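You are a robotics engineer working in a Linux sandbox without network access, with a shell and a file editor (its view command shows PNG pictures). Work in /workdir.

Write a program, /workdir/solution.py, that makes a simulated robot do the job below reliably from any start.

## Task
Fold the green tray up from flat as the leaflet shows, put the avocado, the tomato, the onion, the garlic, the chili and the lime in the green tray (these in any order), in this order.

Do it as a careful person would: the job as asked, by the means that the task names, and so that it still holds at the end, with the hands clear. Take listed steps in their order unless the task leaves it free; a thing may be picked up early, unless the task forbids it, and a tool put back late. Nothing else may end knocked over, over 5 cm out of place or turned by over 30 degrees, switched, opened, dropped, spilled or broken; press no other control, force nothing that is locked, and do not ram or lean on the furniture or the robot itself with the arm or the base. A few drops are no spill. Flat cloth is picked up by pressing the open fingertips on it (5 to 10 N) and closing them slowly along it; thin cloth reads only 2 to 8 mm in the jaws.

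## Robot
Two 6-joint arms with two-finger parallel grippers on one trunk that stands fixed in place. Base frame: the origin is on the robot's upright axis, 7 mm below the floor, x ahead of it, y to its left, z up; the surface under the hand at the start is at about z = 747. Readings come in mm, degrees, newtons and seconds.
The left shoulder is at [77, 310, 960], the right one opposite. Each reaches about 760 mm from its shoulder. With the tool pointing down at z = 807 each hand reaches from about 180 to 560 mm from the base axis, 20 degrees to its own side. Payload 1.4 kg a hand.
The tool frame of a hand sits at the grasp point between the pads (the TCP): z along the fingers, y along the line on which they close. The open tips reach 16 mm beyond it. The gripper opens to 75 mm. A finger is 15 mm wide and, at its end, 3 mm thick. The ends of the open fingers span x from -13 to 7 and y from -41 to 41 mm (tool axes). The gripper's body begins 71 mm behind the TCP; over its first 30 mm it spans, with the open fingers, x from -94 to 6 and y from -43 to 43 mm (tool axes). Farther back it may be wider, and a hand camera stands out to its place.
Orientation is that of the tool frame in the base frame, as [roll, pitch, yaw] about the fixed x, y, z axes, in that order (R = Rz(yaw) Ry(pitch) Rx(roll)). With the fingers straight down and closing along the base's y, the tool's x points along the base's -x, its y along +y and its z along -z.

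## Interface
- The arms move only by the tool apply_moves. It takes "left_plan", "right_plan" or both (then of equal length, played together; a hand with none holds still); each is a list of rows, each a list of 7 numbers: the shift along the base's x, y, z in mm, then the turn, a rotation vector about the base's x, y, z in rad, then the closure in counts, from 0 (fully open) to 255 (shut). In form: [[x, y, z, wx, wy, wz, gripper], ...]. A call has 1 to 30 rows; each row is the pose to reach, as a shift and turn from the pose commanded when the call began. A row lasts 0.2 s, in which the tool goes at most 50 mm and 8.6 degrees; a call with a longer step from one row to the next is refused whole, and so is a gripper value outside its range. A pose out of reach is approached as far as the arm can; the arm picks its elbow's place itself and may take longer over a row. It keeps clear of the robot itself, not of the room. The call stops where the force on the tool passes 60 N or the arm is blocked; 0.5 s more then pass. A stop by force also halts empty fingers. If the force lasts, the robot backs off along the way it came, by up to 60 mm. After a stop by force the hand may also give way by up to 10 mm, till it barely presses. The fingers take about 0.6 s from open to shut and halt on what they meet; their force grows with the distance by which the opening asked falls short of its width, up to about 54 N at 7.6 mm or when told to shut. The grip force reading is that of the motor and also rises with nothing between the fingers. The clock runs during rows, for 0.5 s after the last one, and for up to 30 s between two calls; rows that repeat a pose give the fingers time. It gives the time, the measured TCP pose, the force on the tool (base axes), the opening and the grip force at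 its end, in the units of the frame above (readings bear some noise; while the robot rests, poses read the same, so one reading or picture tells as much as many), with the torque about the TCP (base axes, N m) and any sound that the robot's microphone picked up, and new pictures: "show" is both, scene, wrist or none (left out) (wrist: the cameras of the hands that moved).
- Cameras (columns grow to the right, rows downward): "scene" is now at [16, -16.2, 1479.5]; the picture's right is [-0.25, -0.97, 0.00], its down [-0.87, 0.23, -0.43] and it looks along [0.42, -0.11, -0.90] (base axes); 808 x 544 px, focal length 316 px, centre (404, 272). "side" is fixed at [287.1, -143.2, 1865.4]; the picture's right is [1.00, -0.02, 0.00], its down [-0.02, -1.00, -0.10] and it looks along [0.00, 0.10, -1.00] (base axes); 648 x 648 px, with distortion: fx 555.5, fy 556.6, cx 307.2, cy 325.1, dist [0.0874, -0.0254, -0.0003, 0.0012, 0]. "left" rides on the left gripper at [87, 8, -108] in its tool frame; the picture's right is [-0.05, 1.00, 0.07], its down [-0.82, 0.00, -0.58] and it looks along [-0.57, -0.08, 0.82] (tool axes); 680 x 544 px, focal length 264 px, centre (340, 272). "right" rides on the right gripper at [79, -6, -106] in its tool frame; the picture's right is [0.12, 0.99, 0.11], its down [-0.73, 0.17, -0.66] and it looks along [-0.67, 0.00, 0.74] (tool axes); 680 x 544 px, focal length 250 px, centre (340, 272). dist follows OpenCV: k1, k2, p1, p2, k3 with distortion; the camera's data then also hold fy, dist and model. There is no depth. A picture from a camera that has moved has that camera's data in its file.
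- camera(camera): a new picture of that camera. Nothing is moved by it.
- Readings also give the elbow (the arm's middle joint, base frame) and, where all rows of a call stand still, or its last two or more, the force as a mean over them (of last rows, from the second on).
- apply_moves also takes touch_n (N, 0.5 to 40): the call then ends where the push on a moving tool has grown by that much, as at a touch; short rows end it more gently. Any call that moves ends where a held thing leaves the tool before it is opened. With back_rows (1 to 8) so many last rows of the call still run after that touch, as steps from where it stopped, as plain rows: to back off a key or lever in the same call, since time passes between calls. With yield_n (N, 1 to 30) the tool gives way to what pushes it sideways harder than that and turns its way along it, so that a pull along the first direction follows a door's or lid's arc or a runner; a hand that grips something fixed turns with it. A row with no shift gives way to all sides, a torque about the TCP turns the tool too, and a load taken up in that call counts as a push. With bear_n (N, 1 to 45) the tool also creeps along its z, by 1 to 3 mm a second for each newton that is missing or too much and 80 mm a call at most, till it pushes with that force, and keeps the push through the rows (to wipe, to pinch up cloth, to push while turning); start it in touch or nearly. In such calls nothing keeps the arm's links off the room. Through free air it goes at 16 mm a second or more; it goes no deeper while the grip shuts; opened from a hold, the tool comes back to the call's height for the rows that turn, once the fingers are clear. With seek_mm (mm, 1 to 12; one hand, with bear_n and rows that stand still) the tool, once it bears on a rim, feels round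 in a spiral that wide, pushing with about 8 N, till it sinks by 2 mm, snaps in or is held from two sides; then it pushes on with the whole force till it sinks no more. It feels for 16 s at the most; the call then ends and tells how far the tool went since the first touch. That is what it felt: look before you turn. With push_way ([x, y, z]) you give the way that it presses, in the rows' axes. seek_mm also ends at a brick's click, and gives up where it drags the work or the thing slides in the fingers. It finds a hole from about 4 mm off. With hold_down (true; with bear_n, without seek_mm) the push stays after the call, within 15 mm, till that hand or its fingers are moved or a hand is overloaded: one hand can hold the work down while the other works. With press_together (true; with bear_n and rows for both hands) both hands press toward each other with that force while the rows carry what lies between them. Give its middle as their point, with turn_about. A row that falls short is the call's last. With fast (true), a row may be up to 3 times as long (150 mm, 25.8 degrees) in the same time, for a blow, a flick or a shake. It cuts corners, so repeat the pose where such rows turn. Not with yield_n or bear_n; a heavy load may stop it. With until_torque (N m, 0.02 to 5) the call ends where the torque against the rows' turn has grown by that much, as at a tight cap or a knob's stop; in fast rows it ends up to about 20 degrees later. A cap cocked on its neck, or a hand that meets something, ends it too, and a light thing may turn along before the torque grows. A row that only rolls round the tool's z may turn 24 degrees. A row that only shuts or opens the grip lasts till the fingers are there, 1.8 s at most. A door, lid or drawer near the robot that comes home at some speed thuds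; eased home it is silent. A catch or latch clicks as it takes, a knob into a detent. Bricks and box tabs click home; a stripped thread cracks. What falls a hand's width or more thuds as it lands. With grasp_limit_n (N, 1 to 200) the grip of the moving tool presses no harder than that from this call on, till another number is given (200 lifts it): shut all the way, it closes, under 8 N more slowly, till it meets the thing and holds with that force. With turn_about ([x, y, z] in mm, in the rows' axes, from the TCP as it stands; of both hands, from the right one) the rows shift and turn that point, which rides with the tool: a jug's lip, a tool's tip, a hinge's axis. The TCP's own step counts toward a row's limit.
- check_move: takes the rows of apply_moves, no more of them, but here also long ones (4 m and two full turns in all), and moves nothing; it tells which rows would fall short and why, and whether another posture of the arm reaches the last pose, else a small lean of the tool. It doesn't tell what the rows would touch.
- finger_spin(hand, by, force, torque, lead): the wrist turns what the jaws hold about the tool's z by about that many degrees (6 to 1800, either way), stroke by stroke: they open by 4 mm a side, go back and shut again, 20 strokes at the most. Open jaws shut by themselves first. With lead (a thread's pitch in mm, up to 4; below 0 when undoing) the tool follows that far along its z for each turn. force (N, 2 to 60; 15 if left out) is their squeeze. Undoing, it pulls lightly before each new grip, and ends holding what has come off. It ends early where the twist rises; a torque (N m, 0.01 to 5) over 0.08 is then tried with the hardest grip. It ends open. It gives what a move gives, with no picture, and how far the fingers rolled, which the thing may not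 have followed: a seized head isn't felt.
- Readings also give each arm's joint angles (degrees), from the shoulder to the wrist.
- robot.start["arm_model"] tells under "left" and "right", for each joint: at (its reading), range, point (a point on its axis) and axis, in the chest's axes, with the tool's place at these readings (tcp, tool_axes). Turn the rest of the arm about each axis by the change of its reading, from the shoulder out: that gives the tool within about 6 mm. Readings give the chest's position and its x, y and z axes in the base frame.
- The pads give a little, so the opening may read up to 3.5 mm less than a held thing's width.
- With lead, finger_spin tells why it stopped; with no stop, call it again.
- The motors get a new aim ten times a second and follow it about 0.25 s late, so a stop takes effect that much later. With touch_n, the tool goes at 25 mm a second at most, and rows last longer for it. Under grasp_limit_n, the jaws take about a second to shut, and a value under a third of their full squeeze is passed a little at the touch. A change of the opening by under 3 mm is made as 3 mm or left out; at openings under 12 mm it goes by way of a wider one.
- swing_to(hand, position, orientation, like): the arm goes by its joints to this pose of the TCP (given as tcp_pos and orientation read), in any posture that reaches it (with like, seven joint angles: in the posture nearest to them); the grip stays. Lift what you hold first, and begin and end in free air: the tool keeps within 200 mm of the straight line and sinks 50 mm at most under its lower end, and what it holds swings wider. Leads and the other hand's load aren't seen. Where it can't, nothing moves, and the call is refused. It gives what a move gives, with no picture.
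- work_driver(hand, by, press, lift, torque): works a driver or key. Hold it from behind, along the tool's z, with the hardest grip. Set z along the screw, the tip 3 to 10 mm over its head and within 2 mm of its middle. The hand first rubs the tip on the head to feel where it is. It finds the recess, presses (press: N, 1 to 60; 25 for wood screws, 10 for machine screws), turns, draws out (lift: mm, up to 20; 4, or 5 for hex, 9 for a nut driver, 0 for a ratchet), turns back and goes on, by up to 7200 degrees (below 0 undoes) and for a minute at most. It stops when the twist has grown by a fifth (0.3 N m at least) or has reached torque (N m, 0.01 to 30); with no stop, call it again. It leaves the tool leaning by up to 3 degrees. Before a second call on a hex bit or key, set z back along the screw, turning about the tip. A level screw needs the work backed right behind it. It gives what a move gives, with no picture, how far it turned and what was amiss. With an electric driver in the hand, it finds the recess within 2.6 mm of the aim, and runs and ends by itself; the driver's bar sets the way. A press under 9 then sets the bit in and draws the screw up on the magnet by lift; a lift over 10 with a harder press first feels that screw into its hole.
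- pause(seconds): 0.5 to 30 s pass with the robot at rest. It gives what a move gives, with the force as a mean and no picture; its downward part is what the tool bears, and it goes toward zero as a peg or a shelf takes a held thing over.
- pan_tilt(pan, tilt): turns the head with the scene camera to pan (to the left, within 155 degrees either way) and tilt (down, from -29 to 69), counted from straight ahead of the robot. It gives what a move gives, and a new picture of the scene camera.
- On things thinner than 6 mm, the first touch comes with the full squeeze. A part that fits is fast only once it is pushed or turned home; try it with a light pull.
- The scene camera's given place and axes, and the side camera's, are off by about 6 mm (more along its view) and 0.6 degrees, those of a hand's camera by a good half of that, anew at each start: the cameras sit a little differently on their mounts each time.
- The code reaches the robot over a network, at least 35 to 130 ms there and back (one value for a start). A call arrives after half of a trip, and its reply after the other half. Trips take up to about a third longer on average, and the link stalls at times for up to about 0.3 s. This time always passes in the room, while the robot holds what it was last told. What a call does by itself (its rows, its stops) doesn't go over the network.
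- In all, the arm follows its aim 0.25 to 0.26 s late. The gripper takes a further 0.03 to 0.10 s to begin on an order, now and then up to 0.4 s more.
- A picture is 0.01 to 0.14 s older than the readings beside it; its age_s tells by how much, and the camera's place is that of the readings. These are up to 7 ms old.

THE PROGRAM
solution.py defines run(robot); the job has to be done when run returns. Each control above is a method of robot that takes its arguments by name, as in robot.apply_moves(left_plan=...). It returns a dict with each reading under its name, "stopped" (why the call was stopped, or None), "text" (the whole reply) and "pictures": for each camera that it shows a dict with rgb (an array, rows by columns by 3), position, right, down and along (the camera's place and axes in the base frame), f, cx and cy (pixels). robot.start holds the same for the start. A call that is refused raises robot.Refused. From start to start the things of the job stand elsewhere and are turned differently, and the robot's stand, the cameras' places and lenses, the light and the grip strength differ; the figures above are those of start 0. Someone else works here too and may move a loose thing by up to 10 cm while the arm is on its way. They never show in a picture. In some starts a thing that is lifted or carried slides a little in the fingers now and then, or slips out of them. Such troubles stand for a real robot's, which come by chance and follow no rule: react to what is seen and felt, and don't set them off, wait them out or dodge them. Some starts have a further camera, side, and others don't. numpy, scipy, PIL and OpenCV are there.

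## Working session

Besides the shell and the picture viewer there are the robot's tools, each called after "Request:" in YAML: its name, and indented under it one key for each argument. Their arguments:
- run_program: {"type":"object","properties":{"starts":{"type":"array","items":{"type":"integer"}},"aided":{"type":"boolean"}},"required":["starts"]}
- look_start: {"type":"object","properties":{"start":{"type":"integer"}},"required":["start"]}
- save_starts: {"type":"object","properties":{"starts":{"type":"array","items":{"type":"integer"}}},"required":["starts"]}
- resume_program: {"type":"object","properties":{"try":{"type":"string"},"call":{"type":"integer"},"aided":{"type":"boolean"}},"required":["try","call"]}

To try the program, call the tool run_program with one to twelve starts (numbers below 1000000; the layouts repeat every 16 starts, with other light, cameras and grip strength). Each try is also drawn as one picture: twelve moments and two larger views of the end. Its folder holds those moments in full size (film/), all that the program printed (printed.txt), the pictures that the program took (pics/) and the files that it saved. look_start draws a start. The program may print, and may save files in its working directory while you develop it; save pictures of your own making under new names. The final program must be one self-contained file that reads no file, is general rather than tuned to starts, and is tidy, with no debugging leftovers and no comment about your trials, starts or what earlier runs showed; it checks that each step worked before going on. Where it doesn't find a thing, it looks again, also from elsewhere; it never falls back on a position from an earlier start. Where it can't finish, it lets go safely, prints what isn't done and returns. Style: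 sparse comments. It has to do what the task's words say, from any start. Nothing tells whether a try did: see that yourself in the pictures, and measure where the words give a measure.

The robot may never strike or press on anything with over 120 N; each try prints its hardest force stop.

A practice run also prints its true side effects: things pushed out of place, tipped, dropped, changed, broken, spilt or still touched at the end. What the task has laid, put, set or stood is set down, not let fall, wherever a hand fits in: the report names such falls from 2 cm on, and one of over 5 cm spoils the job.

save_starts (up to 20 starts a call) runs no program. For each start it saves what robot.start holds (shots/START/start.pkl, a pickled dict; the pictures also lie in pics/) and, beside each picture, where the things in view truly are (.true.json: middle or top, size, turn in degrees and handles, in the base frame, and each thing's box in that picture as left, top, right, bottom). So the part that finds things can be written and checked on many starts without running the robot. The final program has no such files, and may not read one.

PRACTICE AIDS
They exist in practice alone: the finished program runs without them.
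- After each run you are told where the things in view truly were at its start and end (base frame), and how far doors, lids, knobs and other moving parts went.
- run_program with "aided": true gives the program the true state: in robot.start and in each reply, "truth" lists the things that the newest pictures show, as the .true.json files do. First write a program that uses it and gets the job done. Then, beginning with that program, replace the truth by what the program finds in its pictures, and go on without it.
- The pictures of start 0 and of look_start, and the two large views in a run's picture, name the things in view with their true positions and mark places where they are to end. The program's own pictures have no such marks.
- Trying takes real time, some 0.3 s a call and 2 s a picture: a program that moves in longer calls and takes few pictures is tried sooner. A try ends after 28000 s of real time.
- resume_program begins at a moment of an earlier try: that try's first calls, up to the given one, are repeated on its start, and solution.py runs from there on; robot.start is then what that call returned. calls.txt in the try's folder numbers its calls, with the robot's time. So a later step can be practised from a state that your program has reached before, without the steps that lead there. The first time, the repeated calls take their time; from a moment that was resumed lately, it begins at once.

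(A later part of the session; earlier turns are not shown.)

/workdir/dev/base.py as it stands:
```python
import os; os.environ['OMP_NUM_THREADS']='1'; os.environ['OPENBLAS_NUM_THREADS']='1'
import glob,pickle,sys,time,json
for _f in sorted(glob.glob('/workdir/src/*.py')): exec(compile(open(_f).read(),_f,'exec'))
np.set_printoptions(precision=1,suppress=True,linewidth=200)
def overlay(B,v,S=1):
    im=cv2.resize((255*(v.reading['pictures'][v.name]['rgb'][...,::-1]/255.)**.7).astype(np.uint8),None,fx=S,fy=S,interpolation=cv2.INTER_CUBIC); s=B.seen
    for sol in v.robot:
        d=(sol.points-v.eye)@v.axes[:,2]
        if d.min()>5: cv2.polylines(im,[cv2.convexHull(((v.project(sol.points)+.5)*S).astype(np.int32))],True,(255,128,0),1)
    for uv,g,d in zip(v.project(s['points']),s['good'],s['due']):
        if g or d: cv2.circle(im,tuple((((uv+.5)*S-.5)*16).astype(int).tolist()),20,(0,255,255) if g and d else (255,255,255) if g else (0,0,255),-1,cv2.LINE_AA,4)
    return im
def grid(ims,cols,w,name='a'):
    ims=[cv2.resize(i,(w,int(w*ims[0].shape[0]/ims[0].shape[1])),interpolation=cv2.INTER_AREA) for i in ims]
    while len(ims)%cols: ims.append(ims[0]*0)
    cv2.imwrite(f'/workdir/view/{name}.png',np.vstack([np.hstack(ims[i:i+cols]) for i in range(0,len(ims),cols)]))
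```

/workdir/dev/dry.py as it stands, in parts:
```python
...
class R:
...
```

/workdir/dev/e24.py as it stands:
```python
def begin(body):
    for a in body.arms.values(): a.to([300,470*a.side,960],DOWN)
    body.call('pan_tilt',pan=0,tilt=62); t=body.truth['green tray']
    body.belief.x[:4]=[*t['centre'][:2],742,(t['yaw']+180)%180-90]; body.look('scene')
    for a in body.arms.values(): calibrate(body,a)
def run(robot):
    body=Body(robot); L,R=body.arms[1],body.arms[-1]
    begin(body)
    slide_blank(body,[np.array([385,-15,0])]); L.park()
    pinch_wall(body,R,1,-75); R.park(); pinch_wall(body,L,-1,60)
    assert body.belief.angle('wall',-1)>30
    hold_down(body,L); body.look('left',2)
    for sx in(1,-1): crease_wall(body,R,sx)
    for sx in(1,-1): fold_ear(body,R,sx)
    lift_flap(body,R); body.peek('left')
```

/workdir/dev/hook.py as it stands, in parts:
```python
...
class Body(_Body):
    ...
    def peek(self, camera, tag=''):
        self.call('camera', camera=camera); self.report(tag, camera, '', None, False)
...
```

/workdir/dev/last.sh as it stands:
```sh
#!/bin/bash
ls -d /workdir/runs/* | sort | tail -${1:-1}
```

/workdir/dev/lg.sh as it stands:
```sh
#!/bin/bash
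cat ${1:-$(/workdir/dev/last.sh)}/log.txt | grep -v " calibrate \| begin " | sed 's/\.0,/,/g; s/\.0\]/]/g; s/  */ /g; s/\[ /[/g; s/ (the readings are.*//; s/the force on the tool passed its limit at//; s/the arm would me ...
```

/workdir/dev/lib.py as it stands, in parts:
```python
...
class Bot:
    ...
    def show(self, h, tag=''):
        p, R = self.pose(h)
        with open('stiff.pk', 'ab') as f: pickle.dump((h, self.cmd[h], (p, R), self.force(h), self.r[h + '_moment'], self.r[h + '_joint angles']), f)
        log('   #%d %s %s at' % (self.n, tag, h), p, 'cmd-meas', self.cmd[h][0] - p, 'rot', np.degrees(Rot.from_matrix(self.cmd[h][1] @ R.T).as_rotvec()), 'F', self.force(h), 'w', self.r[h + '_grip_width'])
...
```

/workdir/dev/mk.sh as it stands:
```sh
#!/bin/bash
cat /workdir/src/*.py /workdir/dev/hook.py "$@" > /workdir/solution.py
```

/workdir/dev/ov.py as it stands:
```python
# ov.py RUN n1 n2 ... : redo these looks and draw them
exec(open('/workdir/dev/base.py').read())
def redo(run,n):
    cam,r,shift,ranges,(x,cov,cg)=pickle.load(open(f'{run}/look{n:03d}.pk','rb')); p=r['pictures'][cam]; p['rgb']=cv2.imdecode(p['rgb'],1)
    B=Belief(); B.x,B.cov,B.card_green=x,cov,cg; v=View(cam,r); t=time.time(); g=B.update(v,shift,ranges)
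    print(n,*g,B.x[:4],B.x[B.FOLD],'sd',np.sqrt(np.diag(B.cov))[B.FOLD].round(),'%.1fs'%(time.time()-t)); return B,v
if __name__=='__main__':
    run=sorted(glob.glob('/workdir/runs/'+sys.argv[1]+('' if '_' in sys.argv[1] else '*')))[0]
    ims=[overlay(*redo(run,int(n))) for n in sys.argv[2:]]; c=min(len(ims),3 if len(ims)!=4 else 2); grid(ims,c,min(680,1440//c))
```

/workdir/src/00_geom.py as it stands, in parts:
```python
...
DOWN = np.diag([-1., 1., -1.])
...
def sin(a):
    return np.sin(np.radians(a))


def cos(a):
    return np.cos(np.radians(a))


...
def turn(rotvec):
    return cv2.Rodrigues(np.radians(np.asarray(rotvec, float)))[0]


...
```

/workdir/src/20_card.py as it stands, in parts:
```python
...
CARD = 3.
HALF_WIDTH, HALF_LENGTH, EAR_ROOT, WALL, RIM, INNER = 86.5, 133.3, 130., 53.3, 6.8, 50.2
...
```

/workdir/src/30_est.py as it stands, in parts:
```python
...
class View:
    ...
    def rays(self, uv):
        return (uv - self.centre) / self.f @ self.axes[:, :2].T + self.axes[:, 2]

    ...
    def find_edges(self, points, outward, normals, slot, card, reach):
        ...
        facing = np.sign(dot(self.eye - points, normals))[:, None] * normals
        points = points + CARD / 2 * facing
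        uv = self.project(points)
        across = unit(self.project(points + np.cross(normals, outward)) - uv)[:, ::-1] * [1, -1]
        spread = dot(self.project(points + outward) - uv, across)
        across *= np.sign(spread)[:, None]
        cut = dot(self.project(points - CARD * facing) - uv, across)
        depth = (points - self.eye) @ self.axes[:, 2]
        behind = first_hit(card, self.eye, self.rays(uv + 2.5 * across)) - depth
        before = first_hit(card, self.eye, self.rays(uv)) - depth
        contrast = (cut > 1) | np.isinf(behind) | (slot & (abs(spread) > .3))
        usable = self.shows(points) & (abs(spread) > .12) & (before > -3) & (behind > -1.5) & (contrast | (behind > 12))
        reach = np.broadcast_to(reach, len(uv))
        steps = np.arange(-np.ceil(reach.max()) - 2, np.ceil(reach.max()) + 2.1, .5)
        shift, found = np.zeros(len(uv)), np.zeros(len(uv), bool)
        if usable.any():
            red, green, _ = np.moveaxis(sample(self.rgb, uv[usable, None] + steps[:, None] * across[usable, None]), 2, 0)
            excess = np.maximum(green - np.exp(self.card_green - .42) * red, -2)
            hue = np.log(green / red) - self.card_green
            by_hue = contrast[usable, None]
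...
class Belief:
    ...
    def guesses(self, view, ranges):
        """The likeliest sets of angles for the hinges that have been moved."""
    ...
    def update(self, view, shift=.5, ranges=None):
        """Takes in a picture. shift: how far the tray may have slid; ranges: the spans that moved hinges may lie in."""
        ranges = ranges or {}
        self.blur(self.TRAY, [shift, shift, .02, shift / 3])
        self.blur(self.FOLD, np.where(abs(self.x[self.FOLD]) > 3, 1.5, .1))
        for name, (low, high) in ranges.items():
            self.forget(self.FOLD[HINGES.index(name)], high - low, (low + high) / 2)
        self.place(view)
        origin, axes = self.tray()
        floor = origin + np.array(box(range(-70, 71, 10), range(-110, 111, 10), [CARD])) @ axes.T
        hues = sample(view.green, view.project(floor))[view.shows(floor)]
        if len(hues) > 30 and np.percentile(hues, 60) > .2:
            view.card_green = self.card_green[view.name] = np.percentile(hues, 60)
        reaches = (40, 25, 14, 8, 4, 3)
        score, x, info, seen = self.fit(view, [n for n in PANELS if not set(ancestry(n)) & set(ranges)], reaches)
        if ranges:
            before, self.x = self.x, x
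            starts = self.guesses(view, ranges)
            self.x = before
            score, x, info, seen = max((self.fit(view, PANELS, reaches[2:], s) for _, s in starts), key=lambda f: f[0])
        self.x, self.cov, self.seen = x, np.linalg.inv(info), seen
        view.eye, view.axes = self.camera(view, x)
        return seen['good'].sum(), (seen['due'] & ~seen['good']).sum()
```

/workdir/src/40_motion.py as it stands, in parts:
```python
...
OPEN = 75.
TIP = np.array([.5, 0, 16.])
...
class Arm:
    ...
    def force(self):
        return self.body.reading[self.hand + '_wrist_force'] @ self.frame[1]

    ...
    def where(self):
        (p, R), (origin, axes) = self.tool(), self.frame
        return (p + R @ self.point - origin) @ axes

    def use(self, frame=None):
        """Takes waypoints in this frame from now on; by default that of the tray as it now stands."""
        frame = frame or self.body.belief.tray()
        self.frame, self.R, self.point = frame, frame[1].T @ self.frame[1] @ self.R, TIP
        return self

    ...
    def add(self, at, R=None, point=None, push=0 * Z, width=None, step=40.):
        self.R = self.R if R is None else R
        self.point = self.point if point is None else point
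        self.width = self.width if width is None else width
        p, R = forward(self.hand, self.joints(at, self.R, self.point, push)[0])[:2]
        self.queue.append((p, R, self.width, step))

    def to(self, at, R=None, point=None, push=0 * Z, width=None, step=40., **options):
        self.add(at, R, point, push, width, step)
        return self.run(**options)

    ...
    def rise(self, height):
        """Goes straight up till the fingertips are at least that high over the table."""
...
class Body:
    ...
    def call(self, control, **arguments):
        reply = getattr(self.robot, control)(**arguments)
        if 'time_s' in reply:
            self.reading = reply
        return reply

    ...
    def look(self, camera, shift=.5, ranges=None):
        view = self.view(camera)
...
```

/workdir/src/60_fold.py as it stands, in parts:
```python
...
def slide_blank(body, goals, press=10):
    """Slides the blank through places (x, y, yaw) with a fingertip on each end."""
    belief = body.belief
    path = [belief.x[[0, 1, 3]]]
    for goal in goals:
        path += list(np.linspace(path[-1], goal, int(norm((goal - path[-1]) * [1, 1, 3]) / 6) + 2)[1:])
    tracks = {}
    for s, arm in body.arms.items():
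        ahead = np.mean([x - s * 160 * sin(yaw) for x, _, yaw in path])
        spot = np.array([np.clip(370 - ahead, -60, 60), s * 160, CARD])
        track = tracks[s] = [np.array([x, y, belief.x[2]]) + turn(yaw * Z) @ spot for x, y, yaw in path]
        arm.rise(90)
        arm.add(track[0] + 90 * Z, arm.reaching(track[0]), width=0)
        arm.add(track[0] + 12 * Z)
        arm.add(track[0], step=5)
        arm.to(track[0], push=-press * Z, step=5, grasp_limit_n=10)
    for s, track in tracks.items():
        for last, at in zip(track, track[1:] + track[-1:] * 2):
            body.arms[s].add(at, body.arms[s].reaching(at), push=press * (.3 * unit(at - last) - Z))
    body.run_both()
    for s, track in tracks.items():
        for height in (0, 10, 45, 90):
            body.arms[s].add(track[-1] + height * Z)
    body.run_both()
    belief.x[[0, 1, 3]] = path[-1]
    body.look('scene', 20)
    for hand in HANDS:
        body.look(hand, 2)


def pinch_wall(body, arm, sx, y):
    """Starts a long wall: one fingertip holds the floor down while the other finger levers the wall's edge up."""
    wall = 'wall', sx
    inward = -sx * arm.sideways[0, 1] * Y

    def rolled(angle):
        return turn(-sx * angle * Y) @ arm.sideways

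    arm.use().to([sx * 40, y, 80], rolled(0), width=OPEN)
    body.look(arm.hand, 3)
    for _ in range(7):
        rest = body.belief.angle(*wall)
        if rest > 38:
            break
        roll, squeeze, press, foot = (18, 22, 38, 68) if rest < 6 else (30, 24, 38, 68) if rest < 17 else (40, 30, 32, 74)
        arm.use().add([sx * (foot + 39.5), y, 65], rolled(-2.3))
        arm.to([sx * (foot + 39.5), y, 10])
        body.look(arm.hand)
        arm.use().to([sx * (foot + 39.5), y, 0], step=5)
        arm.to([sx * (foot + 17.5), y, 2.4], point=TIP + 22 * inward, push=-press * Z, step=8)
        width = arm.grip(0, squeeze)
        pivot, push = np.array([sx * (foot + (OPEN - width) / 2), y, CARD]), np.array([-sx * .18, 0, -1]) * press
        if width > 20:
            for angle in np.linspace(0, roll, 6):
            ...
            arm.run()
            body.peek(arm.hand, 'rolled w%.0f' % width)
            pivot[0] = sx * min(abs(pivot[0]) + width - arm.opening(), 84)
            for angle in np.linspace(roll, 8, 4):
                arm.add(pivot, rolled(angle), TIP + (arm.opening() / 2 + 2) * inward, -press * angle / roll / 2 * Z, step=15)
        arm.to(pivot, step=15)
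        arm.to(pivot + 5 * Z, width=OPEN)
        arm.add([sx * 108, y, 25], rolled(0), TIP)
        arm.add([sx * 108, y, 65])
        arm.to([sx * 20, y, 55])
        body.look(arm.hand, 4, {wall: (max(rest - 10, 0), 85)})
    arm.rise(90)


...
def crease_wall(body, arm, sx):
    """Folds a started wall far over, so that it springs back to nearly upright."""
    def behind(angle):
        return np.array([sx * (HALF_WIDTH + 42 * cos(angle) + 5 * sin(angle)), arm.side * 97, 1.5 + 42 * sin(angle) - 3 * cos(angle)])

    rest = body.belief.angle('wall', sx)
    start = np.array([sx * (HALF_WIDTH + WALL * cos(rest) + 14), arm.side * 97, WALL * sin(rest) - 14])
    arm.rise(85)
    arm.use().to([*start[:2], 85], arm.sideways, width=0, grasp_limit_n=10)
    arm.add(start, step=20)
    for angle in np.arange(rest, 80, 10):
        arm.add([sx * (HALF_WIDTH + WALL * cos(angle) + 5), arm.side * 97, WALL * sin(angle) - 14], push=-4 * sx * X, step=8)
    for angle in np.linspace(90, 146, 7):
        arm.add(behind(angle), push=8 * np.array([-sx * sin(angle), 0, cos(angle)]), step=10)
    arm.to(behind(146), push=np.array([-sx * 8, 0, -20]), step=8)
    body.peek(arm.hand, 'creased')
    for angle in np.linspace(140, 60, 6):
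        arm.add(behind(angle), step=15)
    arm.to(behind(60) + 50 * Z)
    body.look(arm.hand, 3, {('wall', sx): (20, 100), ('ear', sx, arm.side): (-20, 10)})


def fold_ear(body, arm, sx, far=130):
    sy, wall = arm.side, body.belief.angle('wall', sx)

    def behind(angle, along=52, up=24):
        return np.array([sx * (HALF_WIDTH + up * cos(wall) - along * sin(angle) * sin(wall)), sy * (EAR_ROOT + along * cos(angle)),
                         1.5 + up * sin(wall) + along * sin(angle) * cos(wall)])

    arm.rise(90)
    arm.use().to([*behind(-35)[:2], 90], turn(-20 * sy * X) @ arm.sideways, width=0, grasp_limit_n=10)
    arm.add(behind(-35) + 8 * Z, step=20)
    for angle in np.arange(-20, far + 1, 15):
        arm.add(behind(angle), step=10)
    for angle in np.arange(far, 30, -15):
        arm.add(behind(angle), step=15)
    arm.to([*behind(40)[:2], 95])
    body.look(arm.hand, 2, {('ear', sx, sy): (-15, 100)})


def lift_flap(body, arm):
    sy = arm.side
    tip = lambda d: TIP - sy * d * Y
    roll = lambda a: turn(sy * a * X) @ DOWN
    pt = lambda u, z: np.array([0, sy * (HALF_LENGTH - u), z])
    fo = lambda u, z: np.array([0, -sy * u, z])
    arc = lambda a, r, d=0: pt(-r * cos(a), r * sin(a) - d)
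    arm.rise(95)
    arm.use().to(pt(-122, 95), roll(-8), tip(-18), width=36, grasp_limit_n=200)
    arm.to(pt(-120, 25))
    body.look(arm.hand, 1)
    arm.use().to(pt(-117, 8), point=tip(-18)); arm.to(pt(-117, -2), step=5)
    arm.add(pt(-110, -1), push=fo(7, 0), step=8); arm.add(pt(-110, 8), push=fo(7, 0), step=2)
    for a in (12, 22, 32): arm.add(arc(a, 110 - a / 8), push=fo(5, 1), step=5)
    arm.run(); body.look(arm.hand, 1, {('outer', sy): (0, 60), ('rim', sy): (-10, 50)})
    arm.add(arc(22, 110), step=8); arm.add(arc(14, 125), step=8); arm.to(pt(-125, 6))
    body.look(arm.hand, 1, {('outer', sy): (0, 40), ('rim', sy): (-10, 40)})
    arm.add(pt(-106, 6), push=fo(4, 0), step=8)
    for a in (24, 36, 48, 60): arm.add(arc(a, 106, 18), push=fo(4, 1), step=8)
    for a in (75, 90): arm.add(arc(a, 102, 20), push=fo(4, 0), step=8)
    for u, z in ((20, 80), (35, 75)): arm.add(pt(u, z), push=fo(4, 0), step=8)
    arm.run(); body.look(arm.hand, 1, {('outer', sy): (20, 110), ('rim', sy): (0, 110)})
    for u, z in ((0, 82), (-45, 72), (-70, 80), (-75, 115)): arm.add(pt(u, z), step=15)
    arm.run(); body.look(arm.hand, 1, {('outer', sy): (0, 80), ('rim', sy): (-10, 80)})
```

Request:
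run_program:
  starts: [0]
  aided: true

```text
start 0: the program ran to its end; ended at 249 s after 146 calls; force stops 0; side effects: kit tray is still touched; picture: runs/047_start0/film.png
truly, at the start (base frame, mm): green tray middle [370.0, -15.0, 748.0], turned -85.0 degrees; avocado middle [597.0, 242.0, 775.0], turned 74.0 degrees; green tray inside top [374.0, -14.0, 750.0], turned -85.0 degrees; tomato middle [350.0, -342.0, 767.0], turned -90.0 degrees; onion middle [455.0, -477.0, 772.0], turned -125.0 degrees; garlic middle [223.0, -307.0, 768.0], turned -151.0 degrees; chili middle [387.0, 342.0, 758.0], turned -102.0 degrees; lime middle [492.0, 311.0, 770.0], turned 25.0 degrees; green tray right front ear middle [272.0, -192.0, 748.0], turned to 0.0 degrees (shut 90.0, open 0.0); green tray right outer wall middle [383.0, -174.0, 748.0], turned to 0.0 degrees (shut 90.0, open 0.0); green tray right wall top middle [385.0, -204.0, 748.0], turned to 0.0 degrees (shut 90.0, open 0.0); green tray front wall middle [257.0, -24.0, 748.0], turned to 0.0 degrees (shut 90.0, open 0.0); green tray right inner wall middle [388.0, -233.0, 748.0], turned to 0.0 degrees (shut 90.0, open 0.0); green tray left inner wall middle [352.0, 204.0, 748.0], turned to 0.0 degrees (shut 90.0, open 0.0); green tray right back ear middle [495.0, -174.0, 748.0], turned to 0.0 degrees (shut 90.0, open 0.0); green tray left wall top middle [354.0, 175.0, 748.0], turned to 0.0 degrees (shut 90.0, open 0.0)
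truly, at the end (base frame, mm): green tray middle [373.0, -13.0, 748.0], turned -88.0 degrees; avocado middle [597.0, 242.0, 775.0], turned 74.0 degrees; green tray inside top [377.0, -13.0, 750.0], turned -88.0 degrees; tomato middle [350.0, -342.0, 767.0], turned -90.0 degrees; onion middle [455.0, -477.0, 772.0], turned -125.0 degrees; garlic middle [223.0, -307.0, 768.0], turned -151.0 degrees; chili middle [387.0, 342.0, 758.0], turned -102.0 degrees; lime middle [492.0, 311.0, 770.0], turned 25.0 degrees; green tray left outer wall middle [368.0, 147.0, 748.0], turned to 0.1 degrees (shut 90.0, open 0.0); green tray left wall top middle [368.0, 177.0, 748.0], turned to 0.0 degrees (shut 90.0, open 0.0); green tray back wall middle [466.0, -10.0, 774.0], turned to 75.3 degrees (shut 90.0, open 0.0); green tray right back ear middle [434.0, -154.0, 782.0], turned to 71.1 degrees (shut 90.0, open 0.0); green tray right wall top middle [378.0, -203.0, 750.0], turned to -0.8 degrees (shut 90.0, open 0.0); green tray right inner wall middle [379.0, -232.0, 750.0], turned to -0.5 degrees (shut 90.0, open 0.0); green tray right outer wall middle [377.0, -173.0, 749.0], turned to 1.7 degrees (shut 90.0, open 0.0); green tray left back ear middle [467.0, 158.0, 771.0], turned to -9.6 degrees (shut 90.0, open 0.0)
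truly, parts that move: green tray right front ear turns from 90 (shut) to 0 (open) degrees: 0 at the start, 0 to 0.1 on the way, 0.1 at the end; green tray right outer wall turns from 90 (shut) to 0 (open) degrees: 0 at the start, 0 to 17.6 on the way, 1.7 at the end; green tray right wall top turns from 90 (shut) to 0 (open) degrees: 0 at the start, -0.8 to 14.1 on the way, -0.8 at the end; green tray front wall turns from 90 (shut) to 0 (open) degrees: 0 at the start, 0 to 47.5 on the way, 19.8 at the end; green tray right inner wall turns from 90 (shut) to 0 (open) degrees: 0 at the start, -0.5 to 13 on the way, -0.5 at the end; green tray left inner wall turns from 90 (shut) to 0 (open) degrees: 0 at the start, 0 to 0 on the way, -0 at the end; green tray right back ear turns from 90 (shut) to 0 (open) degrees: 0 at the start, -22.6 to 90.9 on the way, 71.1 at the end; green tray left wall top turns from 90 (shut) to 0 (open) degrees: 0 at the start, 0 to 0.1 on the way, 0 at the end
```

```bash
cd /workdir; dev/lg.sh
```

```text
#41 slide_blank s 367/44 T[373 -15 753 5]
#42 slide_blank l 363/2 T[372 -15 753 5] tip[24 159 92] w0 F[2 -1 -1]
#43 slide_blank r 290/2 T[372 -15 753 5] tip[-14 -159 92] w0 F[0 0 -2]
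#47 pinch_wall r 231/21 T[370 -16 753 5] tip[42 -73 81] w75 F[-2 -1 0]
#49 pinch_wall r 213/1 T[371 -15 753 5] tip[108 -76 10] w75 F[3 2 -1]
#54 rolled w68 r B(27) tip[73 -76 5] w66 F[8 1 39]
#58 pinch_wall r 191/20 B11(9) T[372 -15 753 5] tip[20 -74 54] w75 F[3 1 0]
#60 pinch_wall r 198/7 T[371 -15 752 5] tip[107 -77 9] w75 F[-6 -3 1]
#65 rolled w67 r B(51) tip[76 -75 5] w60 F[10 2 38]
#69 pinch_wall r 183/29 B26(22) T[365 -13 752 3] tip[29 -78 55] w74 F[3 2 -1]
#71 pinch_wall r 172/9 T[365 -13 752 3] tip[116 -76 11] w74 F[-1 -1 2]
#76 rolled w46 r B(70) tip[92 -76 7] w42 F[4 -2 37]
#80 pinch_wall r 174/35 B41(37) T[367 -13 752 3] tip[20 -75 55] w75 F[2 1 0]
#85 pinch_wall l 227/39 T[368 -12 752 4] tip[-40 59 80] w75 F[-3 3 0]
#87 pinch_wall l 214/9 T[369 -12 752 4] tip[-108 60 10] w75 F[0 0 2]
#92 rolled w68 l F(25) tip[-69 65 2] w66 F[-8 1 36]
#96 pinch_wall l 189/52 F8(7) T[367 -13 752 4] tip[-18 61 55] w75 F[-1 4 0]
#98 pinch_wall l 213/10 B38(37) T[368 -12 752 4] tip[-109 60 10] w75 F[0 -1 1]
#103 rolled w66 l F(47) tip[-70 64 3] w60 F[-7 0 35]
#107 pinch_wall l 171/24 F46(20) T[374 -14 752 3] tip[-28 63 55] w75 F[-2 2 1]
#114 run l 125/98 F46(20) T[374 -14 752 3] tip[-1 71 5] w0 F[0 0 27]
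#117 creased r B(145) lb(-23) rb(-23) tip[53 -101 27] w0 F[7 0 18]
#119 crease_wall r 109/94 B70(76) lb0(-10) rb-1(-10) F44(20) T[381 -13 753 2] tip[106 -97 85] w0 F[-1 1 0]
 #121 right hand OOR: row 22 (row 22:  the other arm; short by 4.0 mm and 1.0 degrees)
#122 creased r tip[-36 -87 41] w0 F[-1 -1 0]
#124 crease_wall r 123/87 B87(76) lb0(-10) F71(20) rf1(0) T[381 -14 753 2] tip[-129 -105 108] w0 F[1 0 -2]
#128 fold_ear r 218/77 B76(75) lb0(-10) rb72(71) F80 T[373 -14 753 2] tip[63 -170 94] w0 F[0 -1 -1]
#132 fold_ear r 216/98 lb0(-10) rf45(0) T[374 -14 753 2] tip[-60 -169 94] w0 F[0 0 -1]
#135 lift_flap r 187/37 rf45(0) T[374 -14 752 2] tip[-2 -254 26] w36 F[-3 0 0]
#139 lift_flap r 186/68 rf45(0) Ro16(18) Rt29(14) Ri0(13) T[374 -13 752 2] tip[-2 -225 56] w36 F[2 -6 1]
#141 lift_flap r 127/55 rf45(0) Ro17(2) Rt22(-1) Ri0(-0) T[375 -13 752 2] tip[-2 -257 7] w36 F[0 0 1]
#143 lift_flap r 106/113 lb0(-10) F80(20) Ro65(2) Rt55 T[374 -13 752 2] tip[2 -83 76] w36 F[-2 0 1]
#145 lift_flap r 180/80 lb0(-10) Ro1(2) Rt1(-1) T[374 -14 752 2] tip[-1 -207 113] w36 F[0 0 -1]
#146 l tip[-1 71 3] w0 F[0 0 28]
```

```bash
cd /workdir; python3 dev/ov.py 047 80 96 107 119 128 139 | sed 's/  */ /g'
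```

```text
80 174 35 [367.4 -12.8 752. 3.4] [40.8 0.1 0.2 -0. 0.1 0.1 -0. 0.1 -0. -0.1 0.1 0.1] sd [17. 0. 0. 0. 0. 0. 0. 0. 0. 0. 0. 0.] 0.4s
96 189 52 [367.3 -12.6 752.1 3.7] [38.4 0.1 0.3 -0. 0.1 0.1 7.8 0.2 -0. -0.1 0.1 0.1] sd [2. 0. 0. 0. 1. 1. 2. 0. 0. 0. 1. 1.] 0.4s
107 171 24 [374.1 -14.5 752.2 3. ] [38.1 0.1 0.4 -0. 0.1 0.1 45.9 0.2 -0. -0.1 0.1 0.1] sd [2. 0. 0. 0. 1. 1. 3. 0. 0. 0. 1. 1.] 0.4s
119 109 94 [380.6 -13.4 752.7 2.3] [69.6 0.1 -0.8 -0. 0.1 0.1 43.8 0.2 -0. -0.1 0.1 0.1] sd [77. 0. 5. 0. 1. 1. 4. 0. 0. 0. 1. 1.] 0.3s
128 218 77 [372.8 -13.8 752.7 2. ] [75.9 0.1 72. -0. 0.1 0.1 79.8 0.2 2.9 -0.2 0. 0. ] sd [1. 0. 1. 1. 1. 1. 1. 0. 1. 0. 1. 1.] 0.2s
139 186 68 [374.2 -12.7 752.4 2.3] [74.9 0.1 71.2 -0. 0.1 0.1 80.1 0.2 44.9 15.9 28.9 0. ] sd [1. 1. 0. 0. 1. 1. 3. 0. 2. 1. 2. 1.] 0.2s
```

View /workdir/view/a.png

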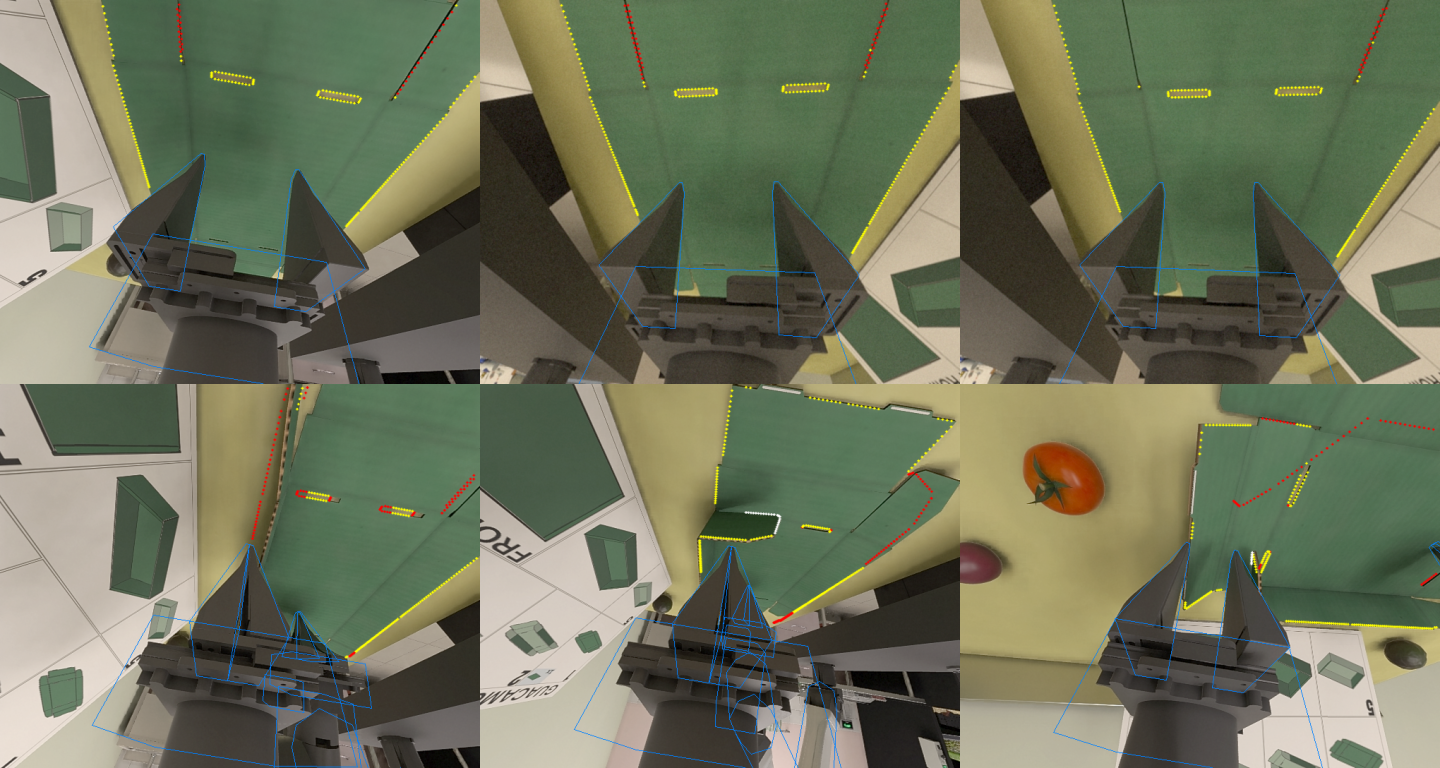

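```bash
cd /workdir; python3 - <<'E'
s=open('src/30_est.py').read()
s=s.replace("self.rays(uv + 2.5 * across)) - depth","self.rays(uv + (np.maximum(cut, 0) + 2.5)[:, None] * across)) - depth")
s=s.replace("contrast = (cut > 1) | np.isinf(behind) | (slot & (abs(spread) > .3))","contrast = (cut > 1) | np.isinf(behind) | slot")
s=s.replace("(abs(spread) > .12) & (before > -3) & (behind > -1.5) & (contrast | (behind > 12))","(abs(spread) > np.where(slot, .3, .12)) & (before > -3) & (behind > np.where(slot, -12, 12))")
s=s.replace("starts = self.guesses(view, ranges)","starts = self.guesses(view, {name: span for name, span in ranges.items() if np.ptp(span) > 30})")
open('src/30_est.py','w').write(s)
s=open('src/60_fold.py').read()
s=s.replace("x - s * 160 * sin(yaw)","x - s * 112 * sin(yaw)").replace("s * 160, CARD","s * 112, CARD")
s=s.replace('''def pinch_wall(''','''def inspect(body, arm, ranges, shift=4):
    """Looks along the tray from beyond its end, where the walls, the ears and the end flap all show."""
    arm.rise(100)
    arm.use().to([0, arm.side * 170, 105], turn(-15 * arm.side * X) @ arm.sideways)
    return body.look(arm.hand, shift, ranges)


def pinch_wall(''')
s=s.replace('''    arm.use().to([sx * 40, y, 80], rolled(0), width=OPEN)
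    body.look(arm.hand, 3)
''','''    inspect(body, arm, {})
''').replace("65], rolled(-2.3))","70], rolled(-2.3), width=OPEN)").replace('''        arm.add([sx * 108, y, 65])
        arm.to([sx * 20, y, 55])
        body.look(arm.hand, 4, {wall: (max(rest - 10, 0), 85)})
''','''        arm.to([sx * 108, y, 100])
        inspect(body, arm, {wall: (0, 85)}, 6)
''').replace("y=70):","y=85):")
s=s.replace("body.look(arm.hand, 3, {('wall', sx): (20, 100), ('ear', sx, arm.side): (-20, 10)})","inspect(body, arm, {('wall', sx): (10, 100), ('ear', sx, 1): (-15, 5), ('ear', sx, -1): (-15, 5)})")
s=s.replace("body.look(arm.hand, 2, {('ear', sx, sy): (-15, 100)})","inspect(body, arm, {('ear', sx, sy): (-15, 100)})")
s=s.replace('''    body.peek(arm.hand, 'creased')
''','''    body.peek(arm.hand, 'creased')
    if sx > 0: body.call('pause', seconds=10)
    else:
        for _ in range(2):
            for angle in (140, 125, 110, 95, 80, 95, 110, 125, 140): arm.add(behind(angle), step=12)
            arm.to(behind(146), push=np.array([-sx * 8, 0, -20]), step=8)
    body.peek(arm.hand, 'creased')
''')
a=s.index("    for a in (12, 22, 32)"); 
s=s[:a]+'''    for a in (12, 22, 32, 40, 48): arm.add(arc(a, 110 - a / 16), push=fo(5, 1.5), step=5)
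    loose = {('outer', sy): (0, 70), ('rim', sy): (-10, 70), ('inner', sy): (-5, 15)}
    arm.run(); body.look(arm.hand, 1, loose)
    for a, r in ((36, 110), (24, 112), (16, 125)): arm.add(arc(a, r), step=10)
    arm.run(); inspect(body, arm, loose)


'''
open('src/60_fold.py','w').write(s)
E
cd dev; ./mk.sh e24.py; python3 dry.py 0
```

```text
dry ok
```

Request:
run_program:
  starts: [0]
  aided: true

```text
start 0: the program ran to its end; ended at 317 s after 184 calls; force stops 0; side effects: kit tray is still touched; picture: runs/048_start0/film.png
truly, at the start (base frame, mm): green tray middle [370.0, -15.0, 748.0], turned -85.0 degrees; avocado middle [597.0, 242.0, 775.0], turned 74.0 degrees; green tray inside top [374.0, -14.0, 750.0], turned -85.0 degrees; tomato middle [350.0, -342.0, 767.0], turned -90.0 degrees; onion middle [455.0, -477.0, 772.0], turned -125.0 degrees; garlic middle [223.0, -307.0, 768.0], turned -151.0 degrees; chili middle [387.0, 342.0, 758.0], turned -102.0 degrees; lime middle [492.0, 311.0, 770.0], turned 25.0 degrees; green tray right front ear middle [272.0, -192.0, 748.0], turned to 0.0 degrees (shut 90.0, open 0.0); green tray right outer wall middle [383.0, -174.0, 748.0], turned to 0.0 degrees (shut 90.0, open 0.0); green tray right wall top middle [385.0, -204.0, 748.0], turned to 0.0 degrees (shut 90.0, open 0.0); green tray front wall middle [257.0, -24.0, 748.0], turned to 0.0 degrees (shut 90.0, open 0.0); green tray right inner wall middle [388.0, -233.0, 748.0], turned to 0.0 degrees (shut 90.0, open 0.0); green tray left inner wall middle [352.0, 204.0, 748.0], turned to 0.0 degrees (shut 90.0, open 0.0); green tray right back ear middle [495.0, -174.0, 748.0], turned to 0.0 degrees (shut 90.0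, open 0.0); green tray left wall top middle [354.0, 175.0, 748.0], turned to 0.0 degrees (shut 90.0, open 0.0)
truly, at the end (base frame, mm): green tray middle [379.0, -19.0, 748.0], turned -90.0 degrees; avocado middle [597.0, 242.0, 775.0], turned 74.0 degrees; green tray inside top [383.0, -19.0, 750.0], turned -90.0 degrees; tomato middle [350.0, -342.0, 767.0], turned -90.0 degrees; onion middle [455.0, -477.0, 772.0], turned -125.0 degrees; garlic middle [223.0, -307.0, 768.0], turned -151.0 degrees; chili middle [387.0, 342.0, 758.0], turned -102.0 degrees; lime middle [492.0, 311.0, 770.0], turned 25.0 degrees; green tray left outer wall middle [379.0, 141.0, 748.0], turned to 0.0 degrees (shut 90.0, open 0.0); green tray left wall top middle [379.0, 171.0, 748.0], turned to -0.0 degrees (shut 90.0, open 0.0); green tray right front ear middle [325.0, -162.0, 780.0], turned to 70.7 degrees (shut 90.0, open 0.0); green tray right wall top middle [380.0, -208.0, 759.0], turned to -0.3 degrees (shut 90.0, open 0.0); green tray right inner wall middle [380.0, -237.0, 764.0], turned to -0.0 degrees (shut 90.0, open 0.0); green tray right outer wall middle [379.0, -179.0, 753.0], turned to 10.7 degrees (shut 90.0, open 0.0); green tray back wall middle [468.0, -19.0, 775.0], turned to 84.1 degrees (shut 90.0, open 0.0); green tray left front ear middle [280.0, 149.0, 772.0], turned to -11.3 degrees (shut 90.0, open 0.0)
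truly, parts that move: green tray right front ear turns from 90 (shut) to 0 (open) degrees: 0 at the start, -25.7 to 98.9 on the way, 70.7 at the end; green tray right outer wall turns from 90 (shut) to 0 (open) degrees: 0 at the start, 0 to 33.9 on the way, 10.7 at the end; green tray right wall top turns from 90 (shut) to 0 (open) degrees: 0 at the start, -0.3 to 14.1 on the way, -0.3 at the end; green tray front wall turns from 90 (shut) to 0 (open) degrees: 0 at the start, 0 to 146.7 on the way, 79.6 at the end; green tray right inner wall turns from 90 (shut) to 0 (open) degrees: 0 at the start, 0 to 13 on the way, -0 at the end; green tray left inner wall turns from 90 (shut) to 0 (open) degrees: 0 at the start, -0.1 to 0 on the way, 0 at the end; green tray right back ear turns from 90 (shut) to 0 (open) degrees: 0 at the start, -69.1 to 0 on the way, -31.6 at the end; green tray left wall top turns from 90 (shut) to 0 (open) degrees: 0 at the start, -0.1 to 0 on the way, -0 at the end
```

```bash
cd /workdir; dev/lg.sh
```

```text
#41 slide_blank s 351/20 T[373 -15 753 5]
#42 slide_blank l 381/8 T[373 -14 753 5] tip[18 111 92] w0 F[0 -1 -1]
#43 slide_blank r 307/7 T[372 -15 753 5] tip[-10 -111 91] w0 F[1 0 -2]
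#48 inspect r 398/3 T[372 -15 753 5] tip[2 -170 105] w0 F[2 0 0]
#50 pinch_wall r 178/2 T[371 -16 752 5] tip[107 -74 10] w75 F[-6 -3 2]
#55 rolled w70 r B(26) tip[70 -73 5] w68 F[8 1 41]
#60 inspect r 357/18 B9(9) T[372 -14 752 5] tip[-1 -171 105] w75 F[3 0 -1]
#62 pinch_wall r 182/2 T[372 -15 752 5] tip[107 -73 10] w75 F[-6 -2 1]
#67 rolled w68 r B(47) tip[76 -73 3] w56 F[9 1 35]
#72 inspect r 362/30 B22(22) T[368 -14 751 4] tip[6 -172 105] w75 F[3 1 0]
#74 pinch_wall r 166/4 T[367 -14 751 4] tip[114 -74 11] w75 F[-5 -3 1]
#79 rolled w46 r B(70) tip[90 -74 6] w40 F[3 0 38]
#84 inspect r 346/20 B39(37) T[370 -14 751 4] tip[-3 -169 105] w74 F[3 1 0]
#88 inspect l 399/2 T[370 -15 751 4] tip[-1 172 106] w0 F[-2 0 0]
#90 pinch_wall l 198/7 T[371 -15 751 4] tip[-109 58 11] w75 F[0 0 1]
#95 rolled w67 l F(25) tip[-70 65 2] w66 F[-9 4 34]
#100 inspect l 355/19 F7(8) T[369 -15 751 5] tip[2 170 106] w75 F[1 -2 0]
#102 pinch_wall l 200/11 T[369 -15 751 5] tip[-109 60 10] w75 F[0 0 1]
#107 rolled w67 l F(48) tip[-70 64 2] w60 F[-7 1 37]
#112 inspect l 359/31 F20(20) T[375 -18 751 4] tip[-9 173 105] w75 F[1 -2 1]
#114 pinch_wall l 173/6 T[377 -17 751 4] tip[-116 59 10] w75 F[0 0 0]
#119 rolled w48 l F(65) tip[-89 64 3] w45 F[-9 4 29]
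#124 inspect l 356/22 F34(34) T[374 -19 751 3] tip[1 172 105] w75 F[0 0 0]
#126 pinch_wall l 161/8 T[374 -19 751 3] tip[-115 59 11] w75 F[0 2 1]
#131 rolled w40 l F(111) tip[-77 63 -5] w12 F[-13 7 28]
#136 inspect l 344/24 F61(60) T[383 -21 751 2] tip[-14 173 104] w74 F[0 0 0]
#141 run l 203/29 T[382 -20 751 2] tip[0 84 4] w0 F[0 0 26]
#144 creased r B(145) lb(-21) rb(-21) tip[51 -101 28] w0 F[7 -1 20]
#146 creased r B(158) lb(-69) rb(-69) tip[47 -101 19] w0 F[7 -2 10]
#150 inspect r 277/52 B95(94) lb-5(-38) rb-5 T[379 -19 751 1] tip[7 -171 105] w0 F[3 1 0]
#153 creased r F(147) lf(-26) rf(-26) tip[-49 -93 28] w0 F[-7 1 19]
#156 creased r tip[-56 -98 24] w0 F[-8 -2 13]
#160 inspect r 292/30 lb-5(-38) rb8 F83 lf-5(-11) rf-12 T[380 -19 751 1] tip[-1 -170 106] w0 F[-1 -1 -1]
#166 inspect r 232/97 B95(84) rb47 F83(82) lf-5(-11) T[380 -21 751 1] tip[1 -168 106] w0 F[3 1 1]
#172 inspect r 209/82 B90(84) lf-5(-11) rf69(71) T[383 -21 751 0] tip[-2 -168 105] w0 F[-3 0 0]
#175 lift_flap r 189/13 B87(84) lf-5(-11) T[382 -19 751 1] tip[0 -255 27] w36 F[1 0 1]
#179 lift_flap r 119/87 F79 lf-5(-11) Ro50(34) Rt27(14) Ri5(13) T[381 -19 751 1] tip[-1 -204 80] w36 F[-1 -4 2]
#183 inspect r 199/41 B85(84) lf-5(-11) Ro10(11) Rt1(-0) Ri0(-0) T[380 -18 751 1] tip[2 -171 105] w36 F[3 0 0]
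#184 l tip[1 83 2] w0 F[0 -1 27]
```

```bash
cd /workdir; python3 - <<'E'
s=open('src/60_fold.py').read()
a=s.index("    if sx > 0: body.call('pause'"); b=s.index("    for angle in np.linspace(140, 60, 6)")
s=s[:a]+'''    if sx > 0: arm.to(behind(140), push=np.array([-sx * 5, 0, -8]), step=8); body.call('pause', seconds=10)
    else:
        for _ in range(1):
            for angle in (140, 125, 110, 95, 80, 95, 110, 125, 140): arm.add(behind(angle), step=12)
            arm.to(behind(146), push=np.array([-sx * 8, 0, -20]), step=8)
    body.peek('left', 'creased')
'''+s[b:]
s=s.replace("('ear', sx, 1): (-15, 5), ('ear', sx, -1): (-15, 5)})","('ear', sx, 1): (-45, 5), ('ear', sx, -1): (-45, 5)})")
s+='''def roll_over(body, arm, path):
    sy = arm.side
    roll = lambda a: turn(sy * a * X) @ DOWN
    pt = lambda u, z: np.array([0, sy * (HALF_LENGTH - u), z])
    fo = lambda u, z: np.array([0, -sy * u, z])
    for u, z, w, a, f, show in path:
        arm.add(pt(u, z), roll(a), TIP - sy * (w / 2 + 1.5) * Y, fo(*f), w, step=6 if z < 90 else 30)
        if show:
            arm.run(); body.look(arm.hand, 1, {('outer', sy): (20, 110), ('rim', sy): (0, 150), ('inner', sy): (0, 30), ('ear', 1, sy): (70, 100), ('ear', -1, sy): (70, 100)}, '%d,%d' % (u, z))
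            if arm.force()[2] > 35: break


'''
open('src/60_fold.py','w').write(s)
E
cd dev; cat > e26.py <<'E'
def run(robot):
    body=Body(robot); L,R=body.arms[1],body.arms[-1]
    for sx in(1,-1): crease_wall(body,R,sx)
    for sx in(1,-1): fold_ear(body,R,sx)
    lift_flap(body,R); R.use(); N=(0,0)
    P=[(-122,100,0,0,N,0),(-120,40,0,0,N,0),(-120,5,0,0,N,0),(-108,5,0,0,(4,0),0)]+[(-108*cos(a),108*sin(a)-17,0,0,(4,1),a==60) for a in(24,36,48,60)]+[(-102*cos(a),102*sin(a)-20,0,0,(4,0),a==90) for a in(75,90)]
    P+=[(20,80,0,0,(4,0),0),(34,72,0,0,(3,-2),1),(38,60,0,0,(0,-5),1),(37,50,0,0,(0,-8),1),(34,42,0,0,(0,-10),1)]
    roll_over(body,R,P); body.peek('left')
E
./mk.sh e26.py; python3 dry.py 0 1
```

```text
dry ok
```

Request:
resume_program:
  try: "048_start0"
  call: 141
  aided: true

```text
start 0: the program ran to its end; ended at 335 s after 56 calls; force stops 0; side effects: kit tray is still touched; kit tray right inner is still touched; picture: runs/049_start0/film.png
truly, at the start (base frame, mm): green tray middle [370.0, -15.0, 748.0], turned -85.0 degrees; avocado middle [597.0, 242.0, 775.0], turned 74.0 degrees; green tray inside top [374.0, -14.0, 750.0], turned -85.0 degrees; tomato middle [350.0, -342.0, 767.0], turned -90.0 degrees; onion middle [455.0, -477.0, 772.0], turned -125.0 degrees; garlic middle [223.0, -307.0, 768.0], turned -151.0 degrees; chili middle [387.0, 342.0, 758.0], turned -102.0 degrees; lime middle [492.0, 311.0, 770.0], turned 25.0 degrees; green tray right front ear middle [272.0, -192.0, 748.0], turned to 0.0 degrees (shut 90.0, open 0.0); green tray right outer wall middle [383.0, -174.0, 748.0], turned to 0.0 degrees (shut 90.0, open 0.0); green tray right wall top middle [385.0, -204.0, 748.0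], turned to 0.0 degrees (shut 90.0, open 0.0); green tray front wall middle [257.0, -24.0, 748.0], turned to 0.0 degrees (shut 90.0, open 0.0); green tray right inner wall middle [388.0, -233.0, 748.0], turned to 0.0 degrees (shut 90.0, open 0.0); green tray left inner wall middle [352.0, 204.0, 748.0], turned to 0.0 degrees (shut 90.0, open 0.0); green tray right back ear middle [495.0, -174.0, 748.0], turned to 0.0 degrees (shut 90.0, open 0.0); green tray left wall top middle [354.0, 175.0, 748.0], turned to 0.0 degrees (shut 90.0, open 0.0)
truly, at the end (base frame, mm): green tray middle [380.0, -19.0, 748.0], turned -90.0 degrees; avocado middle [597.0, 242.0, 775.0], turned 74.0 degrees; green tray inside top [384.0, -19.0, 750.0], turned -90.0 degrees; tomato middle [350.0, -342.0, 767.0], turned -90.0 degrees; onion middle [455.0, -477.0, 772.0], turned -125.0 degrees; garlic middle [223.0, -307.0, 768.0], turned -151.0 degrees; chili middle [387.0, 342.0, 758.0], turned -102.0 degrees; lime middle [492.0, 311.0, 770.0], turned 25.0 degrees; green tray right inner wall middle [380.0, -124.0, 788.0], turned to 23.2 degrees (shut 90.0, open 0.0); green tray right wall top middle [380.0, -150.0, 801.0], turned to 97.8 degrees (shut 90.0, open 0.0); green tray right outer wall middle [380.0, -153.0, 775.0], turned to 88.1 degrees (shut 90.0, open 0.0); green tray right back ear middle [429.0, -149.0, 776.0], turned to 90.1 degrees (shut 90.0, open 0.0); green tray right front ear middle [331.0, -149.0, 776.0], turned to 90.1 degrees (shut 90.0, open 0.0); green tray left outer wall middle [379.0, 141.0, 748.0], turned to 0.0 degrees (shut 90.0, open 0.0); green tray left wall top middle [379.0, 171.0, 748.0], turned to -0.0 degrees (shut 90.0, open 0.0); green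 tray left back ear middle [473.0, 150.0, 773.0], turned to -8.6 degrees (shut 90.0, open 0.0)
truly, parts that move: green tray right front ear turns from 90 (shut) to 0 (open) degrees: 0 at the start, -28 to 105.9 on the way, 90.1 at the end; green tray right outer wall turns from 90 (shut) to 0 (open) degrees: 0 at the start, 0 to 93.8 on the way, 88.1 at the end; green tray right wall top turns from 90 (shut) to 0 (open) degrees: 0 at the start, -0.3 to 97.8 on the way, 97.8 at the end; green tray front wall turns from 90 (shut) to 0 (open) degrees: 0 at the start, 0 to 147.5 on the way, 79.6 at the end; green tray right inner wall turns from 90 (shut) to 0 (open) degrees: 0 at the start, 0 to 24.6 on the way, 23.2 at the end; green tray left inner wall turns from 90 (shut) to 0 (open) degrees: 0 at the start, -0.1 to 0 on the way, 0 at the end; green tray right back ear turns from 90 (shut) to 0 (open) degrees: 0 at the start, -20.7 to 109.6 on the way, 90.1 at the end; green tray left wall top turns from 90 (shut) to 0 (open) degrees: 0 at the start, -0.1 to 0 on the way, -0 at the end
```

```bash
cd /workdir; dev/lg.sh
```

```text
resumed /workdir/runs/048_start0/state2.pk 141
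#144 creased r B(144) lb(-20) rb(-20) tip[51 -102 28] w0 F[8 -1 19]
#147 creased l B(142) tip[-1 86 2] w0 F[0 -1 26]
#151 inspect r 349/4 B84(83) lb-20(-9) rb-9 T[379 -19 751 0] tip[9 -171 104] w0 F[4 1 0]
#154 creased r F(148) lf(-28) rf(-28) tip[-46 -93 28] w0 F[-5 2 19]
#156 creased l F(145) lf(-23) rf(-23) tip[0 85 2] w0 F[-1 0 27]
#160 inspect r 366/2 lb-20(-9) F81 lf-20(-12) rf-12 T[380 -19 751 1] tip[-2 -170 105] w0 F[-2 0 0]
#166 inspect r 329/5 lb-20(-9) rb58(58) lf-20(-12) T[381 -20 751 1] tip[1 -168 106] w0 F[3 1 0]
#172 inspect r 284/4 lb-20(-9) lf-20(-12) rf70(70) T[382 -21 751 1] tip[-1 -168 106] w0 F[-3 0 0]
#175 lift_flap r 203/7 lb-20(-9) T[382 -19 751 1] tip[-1 -255 28] w36 F[-1 -1 1]
#179 lift_flap r 181/115 lb-10(-9) rb58(63) Ro32(33) Rt19(15) Ri11(14) T[381 -18 751 1] tip[1 -206 80] w36 F[0 -5 3]
#183 inspect r 176/58 rb57(58) Ro10(10) Rt-4(-0) Ri5(-0) T[381 -19 751 1] tip[1 -170 105] w36 F[3 1 1]
#186 -54,76 r 45/105 rb85(62) F78 rf78(71) Ro64(37) Rt78(34) Ri16(14) T[381 -19 751 1] tip[0 -184 76] w0 F[-1 -4 0]
#188 0,82 r 46/109 rb85(82) rf85(82) Ro74(66) Rt127(55) Ri18(10) T[381 -19 751 1] tip[-1 -127 84] w0 F[-2 -3 2]
#190 34,72 r 154/18 B78 rb90(110) rf90(106) Ro104(94) Rt83(52) Ri16(10) T[381 -19 751 1] tip[0 -90 73] w0 F[-3 -2 5]
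#192 38,60 r 55/47 rb85(102) rf85(104) Ro63(92) Rt77(71) Ri15(12) T[380 -19 751 1] tip[2 -90 61] w0 F[0 1 6]
#194 37,50 r 56/100 rb85(92) rf91(92) Ro57(89) Rt73(83) Ri15(23) T[380 -19 751 1] tip[3 -92 49] w0 F[1 1 5]
#196 34,42 r 46/92 B81 rb85(90) rf85(90) Ro55(88) Rt66(97) Ri15(24) T[379 -20 751 1] tip[3 -96 39] w0 F[-1 0 4]
#197 l tip[1 86 2] w0 F[-1 -1 27]
```

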